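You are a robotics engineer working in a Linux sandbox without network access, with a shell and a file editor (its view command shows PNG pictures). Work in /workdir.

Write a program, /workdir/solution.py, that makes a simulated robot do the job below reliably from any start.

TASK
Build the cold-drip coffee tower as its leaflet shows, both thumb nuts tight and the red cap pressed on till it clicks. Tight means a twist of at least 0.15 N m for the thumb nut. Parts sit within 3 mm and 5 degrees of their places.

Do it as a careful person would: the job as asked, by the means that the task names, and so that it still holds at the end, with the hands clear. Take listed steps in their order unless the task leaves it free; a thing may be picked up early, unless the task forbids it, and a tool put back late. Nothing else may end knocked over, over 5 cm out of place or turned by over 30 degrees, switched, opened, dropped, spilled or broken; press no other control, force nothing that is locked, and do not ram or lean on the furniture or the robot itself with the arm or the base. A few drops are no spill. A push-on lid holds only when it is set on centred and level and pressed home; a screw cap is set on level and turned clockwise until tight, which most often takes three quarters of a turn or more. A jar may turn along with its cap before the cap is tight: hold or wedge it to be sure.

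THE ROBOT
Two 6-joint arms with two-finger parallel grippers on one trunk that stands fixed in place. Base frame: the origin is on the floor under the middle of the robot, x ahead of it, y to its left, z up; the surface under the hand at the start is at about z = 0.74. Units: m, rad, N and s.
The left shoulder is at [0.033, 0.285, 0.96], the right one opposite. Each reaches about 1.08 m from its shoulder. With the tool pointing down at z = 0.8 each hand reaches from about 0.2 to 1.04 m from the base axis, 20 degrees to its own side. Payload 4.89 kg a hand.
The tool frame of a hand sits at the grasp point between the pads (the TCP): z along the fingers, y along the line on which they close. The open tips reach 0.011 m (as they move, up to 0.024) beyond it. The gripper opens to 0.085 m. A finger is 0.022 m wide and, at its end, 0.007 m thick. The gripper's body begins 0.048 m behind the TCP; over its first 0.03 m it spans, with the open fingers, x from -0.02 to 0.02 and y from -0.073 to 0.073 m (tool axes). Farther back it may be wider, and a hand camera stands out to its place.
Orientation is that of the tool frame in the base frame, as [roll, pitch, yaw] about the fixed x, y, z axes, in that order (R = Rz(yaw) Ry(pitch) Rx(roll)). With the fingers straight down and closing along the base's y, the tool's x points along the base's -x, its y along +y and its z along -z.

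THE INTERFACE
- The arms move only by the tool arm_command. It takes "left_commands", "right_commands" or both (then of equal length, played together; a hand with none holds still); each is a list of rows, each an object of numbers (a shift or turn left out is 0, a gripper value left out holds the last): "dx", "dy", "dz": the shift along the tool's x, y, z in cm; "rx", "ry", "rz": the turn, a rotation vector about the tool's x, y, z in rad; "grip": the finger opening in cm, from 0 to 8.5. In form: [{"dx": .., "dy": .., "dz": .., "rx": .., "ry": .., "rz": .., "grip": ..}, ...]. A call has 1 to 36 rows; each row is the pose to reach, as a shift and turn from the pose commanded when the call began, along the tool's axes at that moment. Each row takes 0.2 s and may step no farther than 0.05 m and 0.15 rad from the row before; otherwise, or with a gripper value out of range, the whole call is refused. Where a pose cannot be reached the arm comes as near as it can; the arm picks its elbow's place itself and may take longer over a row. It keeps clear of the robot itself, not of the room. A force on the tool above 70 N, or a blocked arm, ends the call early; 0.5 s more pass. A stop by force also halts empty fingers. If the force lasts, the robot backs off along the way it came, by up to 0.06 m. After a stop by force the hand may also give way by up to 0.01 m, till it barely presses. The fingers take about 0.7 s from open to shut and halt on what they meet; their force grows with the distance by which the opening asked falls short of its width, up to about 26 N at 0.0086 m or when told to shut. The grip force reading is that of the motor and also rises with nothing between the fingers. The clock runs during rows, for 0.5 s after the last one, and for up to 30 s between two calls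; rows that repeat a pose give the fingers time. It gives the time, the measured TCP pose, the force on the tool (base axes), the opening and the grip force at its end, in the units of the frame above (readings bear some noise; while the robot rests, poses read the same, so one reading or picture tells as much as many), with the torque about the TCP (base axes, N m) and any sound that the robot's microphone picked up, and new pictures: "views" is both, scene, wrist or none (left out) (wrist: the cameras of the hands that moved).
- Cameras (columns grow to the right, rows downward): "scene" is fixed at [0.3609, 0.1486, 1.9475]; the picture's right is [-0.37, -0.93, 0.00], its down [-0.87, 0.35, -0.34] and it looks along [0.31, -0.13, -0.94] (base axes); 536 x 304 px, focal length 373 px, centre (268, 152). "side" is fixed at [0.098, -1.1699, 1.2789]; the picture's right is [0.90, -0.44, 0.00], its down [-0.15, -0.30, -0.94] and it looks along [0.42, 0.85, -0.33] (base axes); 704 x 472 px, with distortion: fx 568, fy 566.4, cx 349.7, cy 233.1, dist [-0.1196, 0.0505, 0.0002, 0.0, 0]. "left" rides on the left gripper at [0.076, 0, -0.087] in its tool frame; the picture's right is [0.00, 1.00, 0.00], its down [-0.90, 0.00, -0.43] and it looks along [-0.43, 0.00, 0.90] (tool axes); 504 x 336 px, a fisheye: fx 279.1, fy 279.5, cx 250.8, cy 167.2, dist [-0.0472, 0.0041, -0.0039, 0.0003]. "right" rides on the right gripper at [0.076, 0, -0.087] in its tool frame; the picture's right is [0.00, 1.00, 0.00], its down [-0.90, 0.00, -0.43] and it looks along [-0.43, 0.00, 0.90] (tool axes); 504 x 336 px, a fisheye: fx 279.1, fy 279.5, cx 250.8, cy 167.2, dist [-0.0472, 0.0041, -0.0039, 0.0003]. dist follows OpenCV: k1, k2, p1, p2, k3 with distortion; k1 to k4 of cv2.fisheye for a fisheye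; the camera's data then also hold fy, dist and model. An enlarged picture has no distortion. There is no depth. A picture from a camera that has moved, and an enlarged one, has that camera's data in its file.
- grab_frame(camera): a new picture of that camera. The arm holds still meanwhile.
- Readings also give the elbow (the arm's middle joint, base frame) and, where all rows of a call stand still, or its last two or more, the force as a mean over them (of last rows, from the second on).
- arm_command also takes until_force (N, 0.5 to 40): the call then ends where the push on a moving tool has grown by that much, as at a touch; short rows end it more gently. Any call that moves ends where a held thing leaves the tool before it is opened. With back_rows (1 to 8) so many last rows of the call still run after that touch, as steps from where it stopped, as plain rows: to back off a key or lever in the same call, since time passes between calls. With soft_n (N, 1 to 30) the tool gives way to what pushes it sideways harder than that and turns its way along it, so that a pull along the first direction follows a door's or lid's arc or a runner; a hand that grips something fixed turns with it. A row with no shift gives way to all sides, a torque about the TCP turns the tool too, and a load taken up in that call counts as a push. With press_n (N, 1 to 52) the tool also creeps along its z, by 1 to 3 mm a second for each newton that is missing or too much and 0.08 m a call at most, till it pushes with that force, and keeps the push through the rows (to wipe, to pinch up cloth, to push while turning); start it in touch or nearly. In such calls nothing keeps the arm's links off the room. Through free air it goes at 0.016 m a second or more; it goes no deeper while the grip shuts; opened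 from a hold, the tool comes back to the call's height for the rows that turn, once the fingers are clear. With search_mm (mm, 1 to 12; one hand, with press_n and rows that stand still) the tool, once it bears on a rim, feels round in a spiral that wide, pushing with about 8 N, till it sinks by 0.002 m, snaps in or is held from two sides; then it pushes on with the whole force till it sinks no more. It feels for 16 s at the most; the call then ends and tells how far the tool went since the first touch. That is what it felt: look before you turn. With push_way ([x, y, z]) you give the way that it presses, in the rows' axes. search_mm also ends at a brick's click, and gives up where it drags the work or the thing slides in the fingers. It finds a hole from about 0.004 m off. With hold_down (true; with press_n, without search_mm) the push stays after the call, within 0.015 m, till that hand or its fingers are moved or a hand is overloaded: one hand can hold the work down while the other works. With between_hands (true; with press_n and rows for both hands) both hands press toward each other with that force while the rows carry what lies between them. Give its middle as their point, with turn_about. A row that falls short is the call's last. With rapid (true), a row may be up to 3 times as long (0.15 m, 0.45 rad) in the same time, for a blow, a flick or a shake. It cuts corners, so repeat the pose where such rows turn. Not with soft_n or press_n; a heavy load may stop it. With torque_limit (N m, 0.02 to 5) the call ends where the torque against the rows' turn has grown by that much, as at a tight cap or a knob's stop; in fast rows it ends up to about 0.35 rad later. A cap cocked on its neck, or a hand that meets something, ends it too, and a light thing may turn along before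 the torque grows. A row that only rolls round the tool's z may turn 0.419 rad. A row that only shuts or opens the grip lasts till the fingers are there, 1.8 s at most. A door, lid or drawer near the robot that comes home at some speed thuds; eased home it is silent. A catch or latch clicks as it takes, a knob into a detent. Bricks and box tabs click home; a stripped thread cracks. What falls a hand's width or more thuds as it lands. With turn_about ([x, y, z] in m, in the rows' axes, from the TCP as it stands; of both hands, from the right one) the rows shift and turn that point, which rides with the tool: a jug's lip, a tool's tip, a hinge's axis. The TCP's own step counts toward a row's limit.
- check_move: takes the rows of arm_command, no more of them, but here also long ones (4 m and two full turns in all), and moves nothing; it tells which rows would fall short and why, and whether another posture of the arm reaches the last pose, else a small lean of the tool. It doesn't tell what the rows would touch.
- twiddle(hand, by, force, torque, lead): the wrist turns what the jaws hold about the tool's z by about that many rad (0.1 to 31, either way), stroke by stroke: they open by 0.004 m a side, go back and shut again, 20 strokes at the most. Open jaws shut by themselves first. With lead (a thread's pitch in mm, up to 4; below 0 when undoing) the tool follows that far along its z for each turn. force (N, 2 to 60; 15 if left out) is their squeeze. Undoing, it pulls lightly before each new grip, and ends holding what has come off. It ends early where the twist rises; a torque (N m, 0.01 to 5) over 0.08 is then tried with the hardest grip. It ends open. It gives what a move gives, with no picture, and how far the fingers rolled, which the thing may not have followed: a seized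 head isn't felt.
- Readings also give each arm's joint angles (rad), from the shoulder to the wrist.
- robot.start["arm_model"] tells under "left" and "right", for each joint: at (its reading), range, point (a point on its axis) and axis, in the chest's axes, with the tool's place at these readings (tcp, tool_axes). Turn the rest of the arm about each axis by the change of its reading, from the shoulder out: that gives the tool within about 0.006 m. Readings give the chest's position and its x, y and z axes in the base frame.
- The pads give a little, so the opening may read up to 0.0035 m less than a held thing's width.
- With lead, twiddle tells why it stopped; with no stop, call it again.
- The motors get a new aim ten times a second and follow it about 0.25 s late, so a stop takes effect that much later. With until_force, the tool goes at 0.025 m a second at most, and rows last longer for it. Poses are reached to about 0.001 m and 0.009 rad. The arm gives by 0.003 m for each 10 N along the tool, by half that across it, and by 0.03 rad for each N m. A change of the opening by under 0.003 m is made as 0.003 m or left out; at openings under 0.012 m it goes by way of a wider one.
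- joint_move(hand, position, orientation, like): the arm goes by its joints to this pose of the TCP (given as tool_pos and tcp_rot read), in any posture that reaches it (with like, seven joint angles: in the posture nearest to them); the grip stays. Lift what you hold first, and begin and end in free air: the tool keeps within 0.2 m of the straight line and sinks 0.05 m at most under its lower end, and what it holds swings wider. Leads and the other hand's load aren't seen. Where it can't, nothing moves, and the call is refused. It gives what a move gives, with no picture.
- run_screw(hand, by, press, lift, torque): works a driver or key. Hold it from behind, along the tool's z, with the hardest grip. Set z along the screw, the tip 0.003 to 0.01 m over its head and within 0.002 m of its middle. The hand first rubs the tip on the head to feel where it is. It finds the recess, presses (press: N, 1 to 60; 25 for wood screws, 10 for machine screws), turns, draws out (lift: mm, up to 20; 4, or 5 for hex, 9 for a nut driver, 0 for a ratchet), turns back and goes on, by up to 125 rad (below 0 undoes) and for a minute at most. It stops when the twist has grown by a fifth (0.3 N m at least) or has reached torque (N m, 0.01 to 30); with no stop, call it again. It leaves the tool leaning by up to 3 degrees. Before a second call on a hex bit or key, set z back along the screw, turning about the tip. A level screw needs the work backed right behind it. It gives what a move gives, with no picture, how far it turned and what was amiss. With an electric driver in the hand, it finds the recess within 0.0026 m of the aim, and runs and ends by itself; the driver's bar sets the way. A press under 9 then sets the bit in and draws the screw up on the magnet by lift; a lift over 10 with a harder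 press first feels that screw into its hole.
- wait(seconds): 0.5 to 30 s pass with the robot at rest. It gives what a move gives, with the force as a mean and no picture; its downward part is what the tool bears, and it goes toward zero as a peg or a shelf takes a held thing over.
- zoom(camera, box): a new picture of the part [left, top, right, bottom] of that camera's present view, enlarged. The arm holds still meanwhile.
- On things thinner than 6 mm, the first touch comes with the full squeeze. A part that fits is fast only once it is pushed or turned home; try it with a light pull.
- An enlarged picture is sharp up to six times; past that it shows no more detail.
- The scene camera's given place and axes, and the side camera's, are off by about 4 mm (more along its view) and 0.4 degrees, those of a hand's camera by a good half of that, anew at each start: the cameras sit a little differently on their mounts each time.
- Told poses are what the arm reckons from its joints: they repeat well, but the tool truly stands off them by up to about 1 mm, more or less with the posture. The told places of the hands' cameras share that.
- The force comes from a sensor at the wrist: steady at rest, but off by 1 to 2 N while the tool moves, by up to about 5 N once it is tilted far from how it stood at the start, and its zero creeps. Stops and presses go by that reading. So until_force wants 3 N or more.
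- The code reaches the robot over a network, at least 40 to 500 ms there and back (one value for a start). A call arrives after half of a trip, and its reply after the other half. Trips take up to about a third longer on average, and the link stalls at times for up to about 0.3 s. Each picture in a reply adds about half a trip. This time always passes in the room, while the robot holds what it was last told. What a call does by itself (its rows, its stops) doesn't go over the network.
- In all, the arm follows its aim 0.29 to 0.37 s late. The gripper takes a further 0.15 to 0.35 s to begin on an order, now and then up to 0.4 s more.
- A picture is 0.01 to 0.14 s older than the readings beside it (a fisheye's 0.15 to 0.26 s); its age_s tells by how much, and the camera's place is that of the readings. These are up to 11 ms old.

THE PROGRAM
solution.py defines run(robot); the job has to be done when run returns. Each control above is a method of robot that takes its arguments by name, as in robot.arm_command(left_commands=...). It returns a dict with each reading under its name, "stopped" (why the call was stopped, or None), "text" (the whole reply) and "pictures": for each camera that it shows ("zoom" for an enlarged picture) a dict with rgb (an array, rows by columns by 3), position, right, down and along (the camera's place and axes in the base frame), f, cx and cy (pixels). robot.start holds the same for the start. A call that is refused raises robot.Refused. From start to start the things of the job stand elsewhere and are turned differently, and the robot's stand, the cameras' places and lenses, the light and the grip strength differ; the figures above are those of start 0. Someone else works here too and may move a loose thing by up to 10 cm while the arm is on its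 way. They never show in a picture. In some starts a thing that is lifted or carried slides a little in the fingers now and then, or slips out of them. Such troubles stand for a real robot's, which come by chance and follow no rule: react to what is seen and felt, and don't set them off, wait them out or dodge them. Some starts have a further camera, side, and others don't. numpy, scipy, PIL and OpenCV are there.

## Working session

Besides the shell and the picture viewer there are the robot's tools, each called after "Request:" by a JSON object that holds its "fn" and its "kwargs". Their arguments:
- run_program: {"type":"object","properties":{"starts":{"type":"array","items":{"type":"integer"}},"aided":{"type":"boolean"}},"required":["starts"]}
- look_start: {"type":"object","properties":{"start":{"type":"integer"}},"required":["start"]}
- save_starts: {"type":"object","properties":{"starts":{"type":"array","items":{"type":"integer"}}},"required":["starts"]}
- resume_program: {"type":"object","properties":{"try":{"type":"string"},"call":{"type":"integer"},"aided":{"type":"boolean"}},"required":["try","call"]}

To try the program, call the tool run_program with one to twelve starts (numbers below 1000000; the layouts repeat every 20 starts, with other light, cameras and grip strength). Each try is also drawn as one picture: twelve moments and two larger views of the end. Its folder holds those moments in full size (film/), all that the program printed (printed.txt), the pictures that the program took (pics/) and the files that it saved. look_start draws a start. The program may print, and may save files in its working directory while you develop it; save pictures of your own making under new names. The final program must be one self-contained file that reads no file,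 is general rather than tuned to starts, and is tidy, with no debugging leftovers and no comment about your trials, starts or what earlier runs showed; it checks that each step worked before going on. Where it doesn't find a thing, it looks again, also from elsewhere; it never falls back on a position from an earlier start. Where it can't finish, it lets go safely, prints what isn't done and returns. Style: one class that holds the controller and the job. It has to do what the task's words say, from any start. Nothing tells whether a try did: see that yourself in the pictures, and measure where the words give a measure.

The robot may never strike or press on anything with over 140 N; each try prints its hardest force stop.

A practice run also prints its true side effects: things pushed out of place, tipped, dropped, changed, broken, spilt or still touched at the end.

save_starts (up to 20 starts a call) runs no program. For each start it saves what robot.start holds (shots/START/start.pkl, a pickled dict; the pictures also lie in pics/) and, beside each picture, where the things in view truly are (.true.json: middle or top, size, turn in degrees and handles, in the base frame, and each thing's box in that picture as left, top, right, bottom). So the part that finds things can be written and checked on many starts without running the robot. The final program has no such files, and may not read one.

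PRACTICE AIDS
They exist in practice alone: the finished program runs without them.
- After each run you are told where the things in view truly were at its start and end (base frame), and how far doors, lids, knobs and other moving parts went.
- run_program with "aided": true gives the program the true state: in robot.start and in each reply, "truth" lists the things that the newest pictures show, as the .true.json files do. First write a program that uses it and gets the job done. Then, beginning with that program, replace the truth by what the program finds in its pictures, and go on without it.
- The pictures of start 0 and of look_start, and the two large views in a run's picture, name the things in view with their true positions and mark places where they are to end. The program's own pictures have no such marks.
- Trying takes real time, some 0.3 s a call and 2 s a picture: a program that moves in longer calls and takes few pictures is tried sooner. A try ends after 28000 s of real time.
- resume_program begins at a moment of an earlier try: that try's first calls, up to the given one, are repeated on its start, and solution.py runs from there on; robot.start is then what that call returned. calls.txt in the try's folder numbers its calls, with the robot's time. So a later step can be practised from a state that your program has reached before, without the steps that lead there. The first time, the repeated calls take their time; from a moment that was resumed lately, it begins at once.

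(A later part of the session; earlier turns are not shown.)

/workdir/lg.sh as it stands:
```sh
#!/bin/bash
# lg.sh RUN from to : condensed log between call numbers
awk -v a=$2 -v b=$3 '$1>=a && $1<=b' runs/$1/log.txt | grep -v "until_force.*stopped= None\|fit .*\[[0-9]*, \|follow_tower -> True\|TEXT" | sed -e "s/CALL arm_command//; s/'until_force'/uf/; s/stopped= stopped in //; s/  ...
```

Request:
{"fn": "run_program", "kwargs": {"starts": [25,35,32,28,44,21,27,33], "aided": true}}

```text
start 25: the program ran to its end; ended at 4556 s after 1026 calls; force stops 0; side effects: none; picture: runs/022_start25/film.png
truly, at the start (base frame, m): drip tower base middle [0.815, 0.19, 0.763], turned -55.0 degrees; small carafe middle [0.872, 0.545, 0.784], turned -88.0 degrees; drip collar middle [0.66, 0.397, 0.753], turned -88.0 degrees; lower post middle [0.89, -0.08, 0.815], turned -90.0 degrees; upper post middle [0.89, -0.2, 0.805], turned -90.0 degrees; lower post middle [0.89, -0.14, 0.815], turned -90.0 degrees; upper post middle [0.89, -0.26, 0.805], turned -90.0 degrees; dark shelf middle [0.827, -0.201, 0.758], turned -84.0 degrees; pale shelf middle [0.718, -0.165, 0.758], turned -90.0 degrees; amber grounds glass middle [0.843, 0.621, 0.784], turned -97.0 degrees; stone filter middle [0.751, 0.551, 0.773], turned 28.0 degrees; drip spreader middle [0.672, 0.54, 0.754], turned -88.0 degrees; blue water glass middle [0.757, 0.411, 0.795], turned -86.0 degrees; drip valve middle [0.826, 0.377, 0.809], turned -88.0 degrees; tank lid middle [0.684, 0.468, 0.753], turned -88.0 degrees; thumb nut middle [0.648, -0.085, 0.752], turned -90.0 degrees
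truly, at the end (base frame, m): drip tower base middle [0.702, 0.101, 0.763], turned -62.0 degrees; small carafe middle [0.702, 0.101, 0.802], turned -90.0 degrees; drip collar middle [0.702, 0.101, 0.843], turned -146.0 degrees; lower post middle [0.737, 0.036, 0.833], turned 29.0 degrees; upper post middle [0.737, 0.036, 0.943], turned -151.0 degrees; lower post middle [0.667, 0.166, 0.833], turned -64.0 degrees; upper post middle [0.667, 0.167, 0.943], turned -65.0 degrees; dark shelf middle [0.702, 0.101, 0.876], turned 118.0 degrees; pale shelf middle [0.702, 0.102, 0.988], turned -62.0 degrees; amber grounds glass middle [0.701, 0.102, 0.904], turned -141.0 degrees; stone filter middle [0.701, 0.102, 0.915], turned -2.0 degrees; drip spreader middle [0.7, 0.101, 0.951], turned -163.0 degrees; blue water glass middle [0.757, 0.411, 0.795], turned -86.0 degrees; drip valve middle [0.826, 0.377, 0.809], turned -88.0 degrees; tank lid middle [0.684, 0.468, 0.753], turned -88.0 degrees; thumb nut middle [0.667, 0.167, 1.002], turned 157.0 degrees
Not done: nut, blue glass, valve, lid, cap
steps 13 real 9490 follow_tower@1/74 [pale shelf:slipped out of the fi@334] [nut:slipped out of the fingers@444] [nut: the nut does not get tight@533] [nut: the nut does not get tight@603] [nut: the nut does not get tight@673] [nut: the nut does not get tight@731] [nut: the nut does not get tight@790] [nut: the nut does not get tight@849] [nut: the nut does not get tight@907] [nut: the nut does not get tight@966] [nut: the nut does not get tight@1024]

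start 35: the program ran to its end; ended at 1698 s after 752 calls; force stops 0; side effects: none; picture: runs/022_start35/film.png
truly, at the start (base frame, m): drip tower base middle [0.839, 0.024, 0.763], turned -54.0 degrees; small carafe middle [0.94, 0.47, 0.784], turned 95.0 degrees; drip collar middle [0.731, 0.304, 0.753], turned -90.0 degrees; lower post middle [0.94, -0.18, 0.815], turned -90.0 degrees; upper post middle [0.94, -0.3, 0.805], turned -90.0 degrees; lower post middle [0.94, -0.24, 0.815], turned -90.0 degrees; upper post middle [0.94, -0.36, 0.805], turned -90.0 degrees; dark shelf middle [0.86, -0.265, 0.758], turned -90.0 degrees; pale shelf middle [0.726, -0.414, 0.757], turned 73.0 degrees; amber grounds glass middle [0.949, 0.345, 0.788], turned -90.0 degrees; stone filter middle [0.822, 0.432, 0.773], turned 4.0 degrees; drip spreader middle [0.705, 0.467, 0.755], turned -145.0 degrees; blue water glass middle [0.851, 0.357, 0.795], turned -90.0 degrees; drip valve middle [0.896, 0.28, 0.809], turned -90.0 degrees; tank lid middle [0.756, 0.374, 0.753], turned -90.0 degrees; thumb nut middle [0.68, -0.156, 0.752], turned 44.0 degrees
truly, at the end (base frame, m): drip tower base middle [0.759, 0.011, 0.763], turned -49.0 degrees; small carafe middle [0.759, 0.012, 0.802], turned 1.0 degrees; drip collar middle [0.759, 0.013, 0.843], turned -140.0 degrees; lower post middle [0.808, -0.045, 0.833], turned -51.0 degrees; upper post middle [0.808, -0.045, 0.943], turned -52.0 degrees; lower post middle [0.711, 0.067, 0.833], turned -50.0 degrees; upper post middle [0.711, 0.067, 0.943], turned -52.0 degrees; dark shelf middle [0.759, 0.011, 0.876], turned 131.0 degrees; pale shelf middle [0.759, 0.012, 0.988], turned -49.0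 degrees; amber grounds glass middle [0.759, 0.012, 0.904], turned -170.0 degrees; stone filter middle [0.758, 0.011, 0.915], turned 75.0 degrees; drip spreader middle [0.758, 0.012, 0.951], turned -136.0 degrees; blue water glass middle [0.759, 0.012, 1.023], turned -48.0 degrees; drip valve middle [0.796, 0.147, 0.748], turned -134.0 degrees; tank lid middle [0.756, 0.374, 0.753], turned -90.0 degrees; thumb nut middle [0.808, -0.045, 1.002], turned -76.0 degrees
Not done: valve, lid, cap
steps 15 real 2357 [valve:does not go into its seat@512] [valve:does not go back to its pl@518] [valve:is not where it was seen@529] [valve: something is in the way o@577] [valve: something is in the way o@606] [valve: something is in the way o@616] [valve:is not where it was seen@641] [valve: something is in the way o@690] [valve: something is in the way o@719] [valve: something is in the way o@749]

start 32: the program ran to its end; ended at 963 s after 440 calls; force stops 0; side effects: none; picture: runs/022_start32/film.png
truly, at the start (base frame, m): drip tower base middle [0.807, 0.123, 0.763], turned -85.0 degrees; small carafe middle [0.888, 0.547, 0.784], turned -94.0 degrees; drip collar middle [0.664, 0.419, 0.753], turned -94.0 degrees; lower post middle [0.89, -0.08, 0.815], turned -90.0 degrees; upper post middle [0.89, -0.2, 0.805], turned -90.0 degrees; lower post middle [0.89, -0.14, 0.815], turned -90.0 degrees; upper post middle [0.89, -0.26, 0.805], turned -90.0 degrees; dark shelf middle [0.81, -0.165, 0.758], turned -90.0 degrees; pale shelf middle [0.718, -0.165, 0.758], turned -90.0 degrees; amber grounds glass middle [0.885, 0.445, 0.788], turned -94.0 degrees; stone filter middle [0.804, 0.584, 0.773], turned 62.0 degrees; drip spreader middle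 [0.672, 0.578, 0.754], turned 52.0 degrees; blue water glass middle [0.788, 0.463, 0.795], turned -94.0 degrees; drip valve middle [0.828, 0.383, 0.809], turned -94.0 degrees; tank lid middle [0.694, 0.487, 0.753], turned -94.0 degrees; thumb nut middle [0.648, -0.054, 0.752], turned -165.0 degrees
truly, at the end (base frame, m): drip tower base middle [0.665, 0.096, 0.763], turned -89.0 degrees; small carafe middle [0.664, 0.096, 0.802], turned -123.0 degrees; drip collar middle [0.664, 0.096, 0.843], turned -138.0 degrees; lower post middle [0.666, 0.022, 0.833], turned 90.0 degrees; upper post middle [0.665, 0.022, 0.944], turned -90.0 degrees; lower post middle [0.664, 0.17, 0.833], turned -91.0 degrees; upper post middle [0.664, 0.17, 0.943], turned -93.0 degrees; dark shelf middle [0.665, 0.097, 0.876], turned -90.0 degrees; pale shelf middle [0.665, 0.097, 0.988], turned -90.0 degrees; amber grounds glass middle [0.665, 0.097, 0.904], turned -123.0 degrees; stone filter middle [0.665, 0.097, 0.915], turned 18.0 degrees; drip spreader middle [0.665, 0.098, 0.951], turned 7.0 degrees; blue water glass middle [0.788, 0.463, 0.795], turned -94.0 degrees; drip valve middle [0.828, 0.383, 0.809], turned -94.0 degrees; tank lid middle [0.694, 0.487, 0.753], turned -94.0 degrees; thumb nut middle [0.648, -0.054, 0.752], turned -165.0 degrees
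Not done: nut, blue glass, valve, lid, cap
steps 13 real 1594 [nut: something is in the way of @391] [nut: something is in the way of @396] [nut: something is in the way of @401] [nut: something is in the way of @406] [nut: something is in the way of @411] [nut: something is in the way of @416] [nut: something is in the way of @421] [nut: something is in the way of @428] [nut: something is in the way of @433] [nut: something is in the way of @438]

start 28: the program ran to its end; ended at 1435 s after 559 calls; force stops 0; side effects: none; picture: runs/022_start28/film.png
truly, at the start (base frame, m): drip tower base middle [0.665, 0.098, 0.763], turned -56.0 degrees; small carafe middle [0.786, 0.446, 0.784], turned -176.0 degrees; drip collar middle [0.56, 0.345, 0.753], turned -90.0 degrees; lower post middle [0.79, -0.13, 0.815], turned -90.0 degrees; upper post middle [0.79, -0.25, 0.805], turned -90.0 degrees; lower post middle [0.79, -0.19, 0.815], turned -90.0 degrees; upper post middle [0.79, -0.31, 0.805], turned -90.0 degrees; dark shelf middle [0.71, -0.215, 0.758], turned -90.0 degrees; pale shelf middle [0.637, -0.21, 0.758], turned 88.0 degrees; amber grounds glass middle [0.811, 0.35, 0.788], turned -165.0 degrees; stone filter middle [0.675, 0.487, 0.773], turned -90.0 degrees; drip spreader middle [0.575, 0.573, 0.753], turned 3.0 degrees; blue water glass middle [0.658, 0.574, 0.791], turned -66.0 degrees; drip valve middle [0.725, 0.32, 0.809], turned -90.0 degrees; tank lid middle [0.553, 0.467, 0.753], turned 21.0 degrees; thumb nut middle [0.548, -0.135, 0.752], turned -90.0 degrees
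truly, at the end (base frame, m): drip tower base middle [0.665, 0.098, 0.763], turned -56.0 degrees; small carafe middle [0.664, 0.098, 0.802], turned 157.0 degrees; drip collar middle [0.664, 0.098, 0.843], turned -101.0 degrees; lower post middle [0.624, 0.159, 0.833], turned -147.0 degrees; upper post middle [0.707, 0.036, 0.943], turned -148.0 degrees; lower post middle [0.707, 0.036, 0.833], turned -57.0 degrees; upper post middle [0.624, 0.159, 0.943], turned 121.0 degrees; dark shelf middle [0.665, 0.097, 0.876], turned 123.0 degrees; pale shelf middle [0.666, 0.099, 0.988], turned -56.0 degrees; amber grounds glass middle [0.665, 0.097, 0.904], turned -177.0 degrees; stone filter middle [0.664, 0.097, 0.915], turned -118.0 degrees; drip spreader middle [0.664, 0.098, 0.951], turned -41.0 degrees; blue water glass middle [0.666, 0.099, 1.023], turned -107.0 degrees; drip valve middle [0.666, 0.099, 1.035], turned -55.0 degrees; tank lid middle [0.666, 0.099, 1.076], turned -3.0 degrees; thumb nut middle [0.707, 0.036, 1.002], turned -157.0 degrees
steps 18 real 2093 [filter:is not where it was seen@207]

start 44: the program ran to its end; ended at 773 s after 352 calls; force stops 0; side effects: none; picture: runs/022_start44/film.png
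truly, at the start (base frame, m): drip tower base middle [0.803, 0.131, 0.763], turned -111.0 degrees; small carafe middle [0.875, 0.487, 0.784], turned -90.0 degrees; drip collar middle [0.66, 0.345, 0.753], turned -90.0 degrees; lower post middle [0.89, -0.13, 0.815], turned -90.0 degrees; upper post middle [0.89, -0.25, 0.805], turned -90.0 degrees; lower post middle [0.89, -0.19, 0.815], turned -90.0 degrees; upper post middle [0.89, -0.31, 0.805], turned -90.0 degrees; dark shelf middle [0.81, -0.356, 0.758], turned -103.0 degrees; pale shelf middle [0.718, -0.215, 0.758], turned -90.0 degrees; amber grounds glass middle [0.878, 0.385, 0.788], turned -90.0 degrees; stone filter middle [0.775, 0.487, 0.773], turned -90.0 degrees; drip spreader middle [0.675, 0.487, 0.754], turned -90.0 degrees; blue water glass middle [0.705, 0.568, 0.791], turned -159.0 degrees; drip valve middle [0.825, 0.32, 0.809], turned -90.0 degrees; tank lid middle [0.734, 0.362, 0.753], turned -101.0 degrees; thumb nut middle [0.835, -0.14, 0.752], turned -162.0 degrees
truly, at the end (base frame, m): drip tower base middle [0.68, 0.057, 0.763], turned -112.0 degrees; small carafe middle [0.68, 0.057, 0.802], turned -127.0 degrees; drip collar middle [0.68, 0.057, 0.843], turned -112.0 degrees; lower post middle [0.983, -0.1, 0.758], turned 0.0 degrees; upper post middle [0.89, -0.25, 0.805], turned -90.0 degrees; lower post middle [0.708, 0.125, 0.833], turned 158.0 degrees; upper post middle [0.89, -0.31, 0.805], turned -90.0 degrees; dark shelf middle [0.81, -0.356, 0.758], turned -103.0 degrees; pale shelf middle [0.718, -0.215, 0.758], turned -90.0 degrees; amber grounds glass middle [0.878, 0.385, 0.788], turned -90.0 degrees; stone filter middle [0.775, 0.487, 0.773], turned -90.0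 degrees; drip spreader middle [0.675, 0.487, 0.754], turned -90.0 degrees; blue water glass middle [0.705, 0.568, 0.791], turned -159.0 degrees; drip valve middle [0.825, 0.32, 0.809], turned -90.0 degrees; tank lid middle [0.734, 0.362, 0.753], turned -101.0 degrees; thumb nut middle [0.835, -0.14, 0.752], turned -162.0 degrees
Not done: lower post, dark shelf, amber glass, filter, spreader, upper post, upper post, pale shelf, nut, nut, blue glass, valve, lid, cap
steps 4 real 878 [lower post:slipped out of the fi@161] [lower post:is out of reach@182] [lower post:is out of reach@203] [lower post:is out of reach@224] [lower post:is out of reach@245] [lower post:is out of reach@266] [lower post:is out of reach@287] [lower post:is out of reach@308] [lower post:is out of reach@329] [lower post:is out of reach@350]

start 21: the program ran to its end; ended at 1184 s after 524 calls; force stops 0; side effects: none; picture: runs/022_start21/film.png
truly, at the start (base frame, m): drip tower base middle [0.663, -0.007, 0.763], turned -106.0 degrees; small carafe middle [0.775, 0.387, 0.784], turned -90.0 degrees; drip collar middle [0.56, 0.245, 0.753], turned -90.0 degrees; lower post middle [0.792, -0.238, 0.815], turned -91.0 degrees; upper post middle [0.79, -0.358, 0.805], turned -91.0 degrees; lower post middle [0.791, -0.298, 0.815], turned -91.0 degrees; upper post middle [0.789, -0.418, 0.805], turned -91.0 degrees; dark shelf middle [0.715, -0.423, 0.759], turned 85.0 degrees; pale shelf middle [0.618, -0.32, 0.758], turned -91.0 degrees; amber grounds glass middle [0.778, 0.285, 0.788], turned -90.0 degrees; stone filter middle [0.672, 0.363, 0.773], turned 44.0 degrees; drip spreader middle [0.585, 0.357, 0.754], turned 51.0 degrees; blue water glass middle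 [0.647, 0.252, 0.795], turned -127.0 degrees; drip valve middle [0.725, 0.22, 0.809], turned -90.0 degrees; tank lid middle [0.606, 0.472, 0.752], turned 142.0 degrees; thumb nut middle [0.556, -0.207, 0.752], turned 27.0 degrees
truly, at the end (base frame, m): drip tower base middle [0.663, -0.007, 0.763], turned -106.0 degrees; small carafe middle [0.662, -0.007, 0.802], turned -135.0 degrees; drip collar middle [0.661, -0.007, 0.843], turned -121.0 degrees; lower post middle [0.683, 0.064, 0.833], turned 164.0 degrees; upper post middle [0.643, -0.078, 0.943], turned -108.0 degrees; lower post middle [0.643, -0.078, 0.833], turned 162.0 degrees; upper post middle [0.682, 0.064, 0.943], turned -17.0 degrees; dark shelf middle [0.663, -0.007, 0.876], turned -106.0 degrees; pale shelf middle [0.663, -0.007, 0.988], turned 75.0 degrees; amber grounds glass middle [0.663, -0.008, 0.904], turned -121.0 degrees; stone filter middle [0.664, -0.008, 0.915], turned 13.0 degrees; drip spreader middle [0.663, -0.008, 0.951], turned 5.0 degrees; blue water glass middle [0.663, -0.006, 1.023], turned -142.0 degrees; drip valve middle [0.663, -0.005, 1.035], turned 0.0 degrees; tank lid middle [0.663, -0.006, 1.076], turned 140.0 degrees; thumb nut middle [0.682, 0.064, 1.002], turned -18.0 degrees
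steps 18 real 1874

start 27: the program ran to its end; ended at 1092 s after 505 calls; force stops 0; side effects: none; picture: runs/022_start27/film.png
truly, at the start (base frame, m): drip tower base middle [0.606, 0.023, 0.763], turned -102.0 degrees; small carafe middle [0.699, 0.451, 0.784], turned -99.0 degrees; drip collar middle [0.51, 0.295, 0.753], turned -90.0 degrees; lower post middle [0.74, -0.18, 0.815], turned -90.0 degrees; upper post middle [0.74, -0.3, 0.805], turned -90.0 degrees; lower post middle [0.74, -0.24, 0.815], turned -90.0 degrees; upper post middle [0.74, -0.36, 0.805], turned -90.0 degrees; dark shelf middle [0.68, -0.447, 0.746], turned 7.0 degrees; pale shelf middle [0.568, -0.265, 0.758], turned -90.0 degrees; amber grounds glass middle [0.763, 0.358, 0.788], turned -6.0 degrees; stone filter middle [0.625, 0.437, 0.773], turned -90.0 degrees; drip spreader middle [0.494, 0.47, 0.755], turned -23.0 degrees; blue water glass middle [0.67, 0.359, 0.795], turned 69.0 degrees; drip valve middle [0.675, 0.27, 0.809], turned -90.0 degrees; tank lid middle [0.535, 0.365, 0.753], turned -90.0 degrees; thumb nut middle [0.498, -0.185, 0.752], turned -90.0 degrees
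truly, at the end (base frame, m): drip tower base middle [0.606, 0.023, 0.763], turned -102.0 degrees; small carafe middle [0.607, 0.023, 0.802], turned -141.0 degrees; drip collar middle [0.607, 0.023, 0.843], turned -150.0 degrees; lower post middle [0.621, 0.095, 0.833], turned -102.0 degrees; upper post middle [0.621, 0.093, 0.944], turned -102.0 degrees; lower post middle [0.779, -0.155, 0.815], turned -69.0 degrees; upper post middle [0.591, -0.05, 0.824], turned -12.0 degrees; dark shelf middle [0.606, 0.023, 0.873], turned 78.0 degrees; pale shelf middle [0.621, -0.251, 0.758], turned -70.0 degrees; amber grounds glass middle [0.606, 0.022, 0.901], turned -31.0 degrees; stone filter middle [0.607, 0.022, 0.912], turned -141.0 degrees; drip spreader middle [0.606, 0.02, 0.948], turned -82.0 degrees; blue water glass middle [0.67, 0.359, 0.795], turned 69.0 degrees; drip valve middle [0.675, 0.27, 0.809], turned -90.0 degrees; tank lid middle [0.535, 0.365, 0.753], turned -90.0 degrees; thumb nut middle [0.54, -0.222, 0.752], turned -60.0 degrees
Not done: upper post, pale shelf, nut, nut, blue glass, valve, lid, cap
steps 10 real 1233 [upper post:is not where it was s@291] [upper post:is out of reach@327] examine@10/348 [upper post:is out of reach@352] examine@10/373 [upper post:is out of reach@377] [upper post:is out of reach@398] [upper post:is out of reach@419] [upper post:is out of reach@440] [upper post:is out of reach@461] [upper post:is out of reach@482] [upper post:is out of reach@503]

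start 33: the program ran to its end; ended at 1306 s after 536 calls; force stops 0; side effects: none; picture: runs/022_start33/film.png
truly, at the start (base frame, m): drip tower base middle [0.572, 0.112, 0.763], turned -54.0 degrees; small carafe middle [0.76, 0.522, 0.784], turned -126.0 degrees; drip collar middle [0.532, 0.369, 0.753], turned -91.0 degrees; lower post middle [0.74, -0.13, 0.815], turned -90.0 degrees; upper post middle [0.74, -0.25, 0.805], turned -90.0 degrees; lower post middle [0.74, -0.19, 0.815], turned -90.0 degrees; upper post middle [0.74, -0.31, 0.805], turned -90.0 degrees; dark shelf middle [0.66, -0.215, 0.758], turned -90.0 degrees; pale shelf middle [0.568, -0.215, 0.758], turned -90.0 degrees; amber grounds glass middle [0.751, 0.406, 0.788], turned -91.0 degrees; stone filter middle [0.663, 0.539, 0.773], turned 93.0 degrees; drip spreader middle [0.55, 0.511, 0.754], turned -91.0 degrees; blue water glass middle [0.653, 0.419, 0.795], turned -91.0 degrees; drip valve middle [0.697, 0.341, 0.809], turned -91.0 degrees; tank lid middle [0.559, 0.439, 0.753], turned -91.0 degrees; thumb nut middle [0.497, -0.099, 0.752], turned -55.0 degrees
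truly, at the end (base frame, m): drip tower base middle [0.572, 0.112, 0.763], turned -54.0 degrees; small carafe middle [0.572, 0.111, 0.802], turned -166.0 degrees; drip collar middle [0.571, 0.11, 0.843], turned 172.0 degrees; lower post middle [0.529, 0.172, 0.833], turned -145.0 degrees; upper post middle [0.529, 0.172, 0.943], turned -147.0 degrees; lower post middle [0.615, 0.052, 0.833], turned -56.0 degrees; upper post middle [0.615, 0.052, 0.943], turned -56.0 degrees; dark shelf middle [0.572, 0.112, 0.876], turned -55.0 degrees; pale shelf middle [0.572, 0.112, 0.988], turned 127.0 degrees; amber grounds glass middle [0.572, 0.112, 0.904], turned -130.0 degrees; stone filter middle [0.572, 0.113, 0.915], turned 38.0 degrees; drip spreader middle [0.572, 0.112, 0.951], turned -176.0 degrees; blue water glass middle [0.571, 0.113, 1.023], turned -129.0 degrees; drip valve middle [0.571, 0.114, 1.035], turned -115.0 degrees; tank lid middle [0.57, 0.113, 1.076], turned -130.0 degrees; thumb nut middle [0.615, 0.052, 1.002], turned -48.0 degrees
steps 18 real 1990 [collar:is not where it was seen@89]
```

```bash
cd /workdir; ./lg.sh 022_start25 436 535 210 | grep -v "find ->\|fit [a-m,o-z]" | sed -e "s/'hand': 'right', //; s/'lead': 1.25, //" | head -70
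```

```text
 438 1007 fit nut [438] q0.74 [-0.3 -0.1 -0.3|-0.4 0.9 -0.1] (631.5 -230.4 743.7 t0.6) err [ -35.6 -397.4 -250.3]
 441 1012 fit nut [441] q0.72 [-0.0 -0.4 0.7|0.0 0.1 -0.3] (631.8 -230.9 744.0 t0.9) err [ -35.3 -397.8 -250. ]
 442 1014 grip -> 23.9 asked 0.0 force 23.0 
 443 1014 fit nut [443] q0.70 [-0.2 -0.6 0.1|0.0 -0.0 0.3] (631.6 -231.1 743.5 t0.9) err [ -35.5 -398. -250.5]
 443 1014 fit nut [443] q0.68 [0.0 0.0 0.0|0.0 -0.0 0.2] (631.6 -231.0 743.5 t0.9) err [ -35.5 -398. -250.5]
 443 1014 inspect -> (True, '(-0.0 -0.3 33.6 t179.9)', ([ 0.1, -0.1])) 
 443 1014 outlook -> [48.0 -51.0 0.0|0.0 0.0 0.0] 
 444 1018 {} row 6 (right hand): the held thing left the tool (630.8 -230.4 895.6 t179.1) F [-0.3 0.7 -0.7] w 0.0 
 444 1018 TROUBLE it slipped out of the fingers ['place', 'sight', 'travel', 'rise', 'move', 'glide', 'follow']
 444 1018 === STEP 13 nut 1
 465 1056 TRUTH [([0.667, 0.167, 1.002], 0)]
 465 1056 examine -> (True, ['(625.2 -275.5 740.8 t0.0)', '(624.9 -275.9 758.3 t176.6)', '(626.4 -271.8 770.7 t180.0)', '(625.2 -276.0 755.1 t1.6)'], '(625.0 -274.8 739.7 t0.2)') 
 465 1056 TRUTH [([0.667, 0.167, 1.002], 0)]
 465 1056 search -> [('nut', '(625.0 -274.8 739.7 t0.2)')] cpu 9
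 465 1056 plan -> total 15.3 right direct True cost 1.0 grip (0.0 0.0 34.1 t180.0) open 39 heading 75 
 467 1062 fit nut [467] q0.70 [-0.2 -0.2 1.0|0.4 1.1 0.0] (624.8 -275.0 740.7 t1.2) err [ -42.1 -442.1 -253.3]
 467 1062 fit nut [467] q0.70 [-0.0 -0.0 0.1|-0.0 0.0 0.1] (624.8 -275.1 740.8 t1.2) err [ -42.1 -442.1 -253.2]
 470 1070 fit nut [470] q0.67 [0.3 -0.2 -0.8|-0.2 -0.7 -0.1] (625.1 -275.3 740.1 t0.5) err [ -41.9 -442.3 -253.9]
 472 1074 {uf: 4.5} row 5 (right hand): TOUCH (625.4 -274.4 775.4 t179.3) F [-0.4 1. 0.1] w 39.6 
 473 1074 fit nut [473] q0.64 [0.2 -0.5 1.0|-0.0 -0.0 -0.1] (625.4 -275.1 740.2 t0.6) err [ -41.6 -442.2 -253.8]
 474 1076 grip -> 23.9 asked 0.0 force 23.1 
 475 1076 fit nut [475] q0.64 [0.9 0.7 -0.3|0.2 -0.9 -0.1] (626.3 -274.1 739.4 t1.1) err [ -40.8 -441.2 -254.6]
 475 1076 fit nut [475] q0.63 [-0.0 0.0 -0.0|-0.0 -0.0 -0.1] (626.3 -274.1 739.3 t1.1) err [ -40.8 -441.2 -254.7]
 475 1076 inspect -> (True, '(-0.1 -1.0 37.8 t178.8)', ([0.5, 1.1])) 
 475 1076 outlook -> [48.6 -50.4 0.0|0.0 0.0 0.0] 
 481 1089 fit nut [481] q0.66 [0.6 0.4 0.1|-0.1 -0.2 -0.0] (736.9 38.1 1025.5 t0.2) err [ 69.9 -128.8 31.5]
 481 1089 fit nut [481] q0.66 [0.0 -0.0 -0.0|-0.1 0.0 -0.0] (736.9 38.1 1025.5 t0.2) err [ 69.9 -128.9 31.5]
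 481 1089 inspect -> (True, '(-0.3 -0.3 37.7 t178.7)', ([0.8, 1.1])) 
 484 1098 {uf: 4.5} row 9 (right hand): TOUCH (736.7 37.0 1027.6 t178.9) F [0.5 1.1 0.8] w 23.9 
 484 1098 place -> [-0.0 -0.3 -4.1|-0.1 -0.3 -164.7] 
 485 1129 CALL twiddle {'by': 14.0, 'torque': 0.25} stopped= the grip shut on nothing (736.8 36.3 1031.1 t178.4) F [-0.2 0.8 -0.3] w 16.4 
 487 1186 CALL twiddle {'by': 14.0, 'torque': 0.25} stopped= None (737.5 37.3 1024.8 t179.4) F [-0.1 0.8 -0.7] w 39.2 
 491 1198 grip -> 23.9 asked 0.0 force 22.8 
 493 1205 {'torque_limit': 0.2} stopped= None (732.0 34.8 1025.6 t179.7) F [0.7 1. 2.7] w 23.9 
 494 1210 {'torque_limit': 0.2} stopped= None (731.9 34.7 1025.4 t179.6) F [0.4 1.4 2. ] w 23.9 
 495 1212 {'torque_limit': 0.2} stopped= None (731.8 34.9 1025.3 t179.6) F [ 0.4 1.3 -0.7] w 23.9 
 497 1216 grip -> 38.3 asked 38.0 force 0.0 
 500 1228 grip -> 25.9 asked 0.0 force 23.0 
 502 1235 {'torque_limit': 0.2} stopped= None (732.1 34.5 1025.6 t179.6) F [ 0. 1.8 -0.8] w 25.9 
 503 1240 {'torque_limit': 0.2} stopped= None (732.4 34.6 1025.7 t179.5) F [ 0. 1.4 -0.5] w 25.9 
 504 1242 {'torque_limit': 0.2} stopped= None (732.1 34.7 1025.7 t179.7) F [ 0.3 1.4 -0.3] w 25.9 
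 506 1246 grip -> 38.0 asked 38.0 force 0.1 
 509 1258 grip -> 23.9 asked 0.0 force 22.7 
 511 1265 {'torque_limit': 0.2} stopped= None (731.7 35.4 1025.6 t179.8) F [ 0.1 1.4 -0.3] w 23.9 
 512 1270 {'torque_limit': 0.2} stopped= None (731.6 35.4 1025.7 t179.7) F [0.4 1.9 1.1] w 23.9 
 513 1272 {'torque_limit': 0.2} stopped= None (731.8 35.4 1025.7 t179.6) F [-0.9 1.2 -0.3] w 23.9 
 515 1276 grip -> 38.3 asked 38.0 force 0.0 
 518 1288 grip -> 25.9 asked 0.0 force 23.1 
 520 1294 {'torque_limit': 0.2} stopped= None (732.1 35.1 1026.1 t179.8) F [ 0.2 1.7 -0.5] w 25.9 
 521 1300 {'torque_limit': 0.2} stopped= None (732.8 35.0 1025.9 t179.7) F [-0.1 1.4 0.5] w 25.9 
 522 1302 {'torque_limit': 0.2} stopped= None (732.4 34.8 1025.9 t179.7) F [-0.2 1.3 -0.6] w 25.9 
 524 1306 grip -> 38.0 asked 38.0 force 0.1 
 526 1342 CALL twiddle {'by': 6.0, 'torque': 0.25} stopped= None (736.9 37.9 1025.7 t179.5) F [-0.7 0.6 -0.4] w 38.9 
 528 1374 CALL twiddle {'by': 6.0, 'torque': 0.25} stopped= None (736.8 36.8 1025.0 t179.6) F [ 0.2 0.9 -1.2] w 38.3 
 530 1406 CALL twiddle {'by': 6.0, 'torque': 0.25} stopped= None (737.6 36.8 1025.1 t179.6) F [-0.5 1. -0.5] w 38.9 
 532 1440 CALL twiddle {'by': 6.0, 'torque': 0.25} stopped= None (736.3 38.0 1025.7 t179.4) F [ 0. 1. -0.1] w 39.6 
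 533 1442 TROUBLE the nut does not get tight ['tighten']
 533 1442 === STEP 13 nut 2
 533 1442 plan -> total 1.0 right direct True cost 0.0 grip (0.0 0.0 29.6 t180.0) open 39 heading 44 
```

```bash
cd /workdir && ls && wc -l core.py
```

```text
a.txt
b.txt
core.py
core_v0.py
core_v1.py
core_v2.py
dev_head.py
dev_tail.py
dims.py
dims2.py
drop.py
dump.py
ed.py
fitsdb.py
lg.sh
lib0.py
mk.py
mont.py
mosaic.py
off.py
ortho.py
ov.py
pics
prof.py
qs.py
runs
shapes.py
shots
shots.py
solution.py
start0
t1.py
t10.py
t11.py
t12.py
t13.py
t2.py
t3.py
t4.py
t5.py
t6.py
t7.py
t8.py
t9.py
tail_collect.py
tail_side.py
truth.py
vis.py
x1.py
1400 core.py
```

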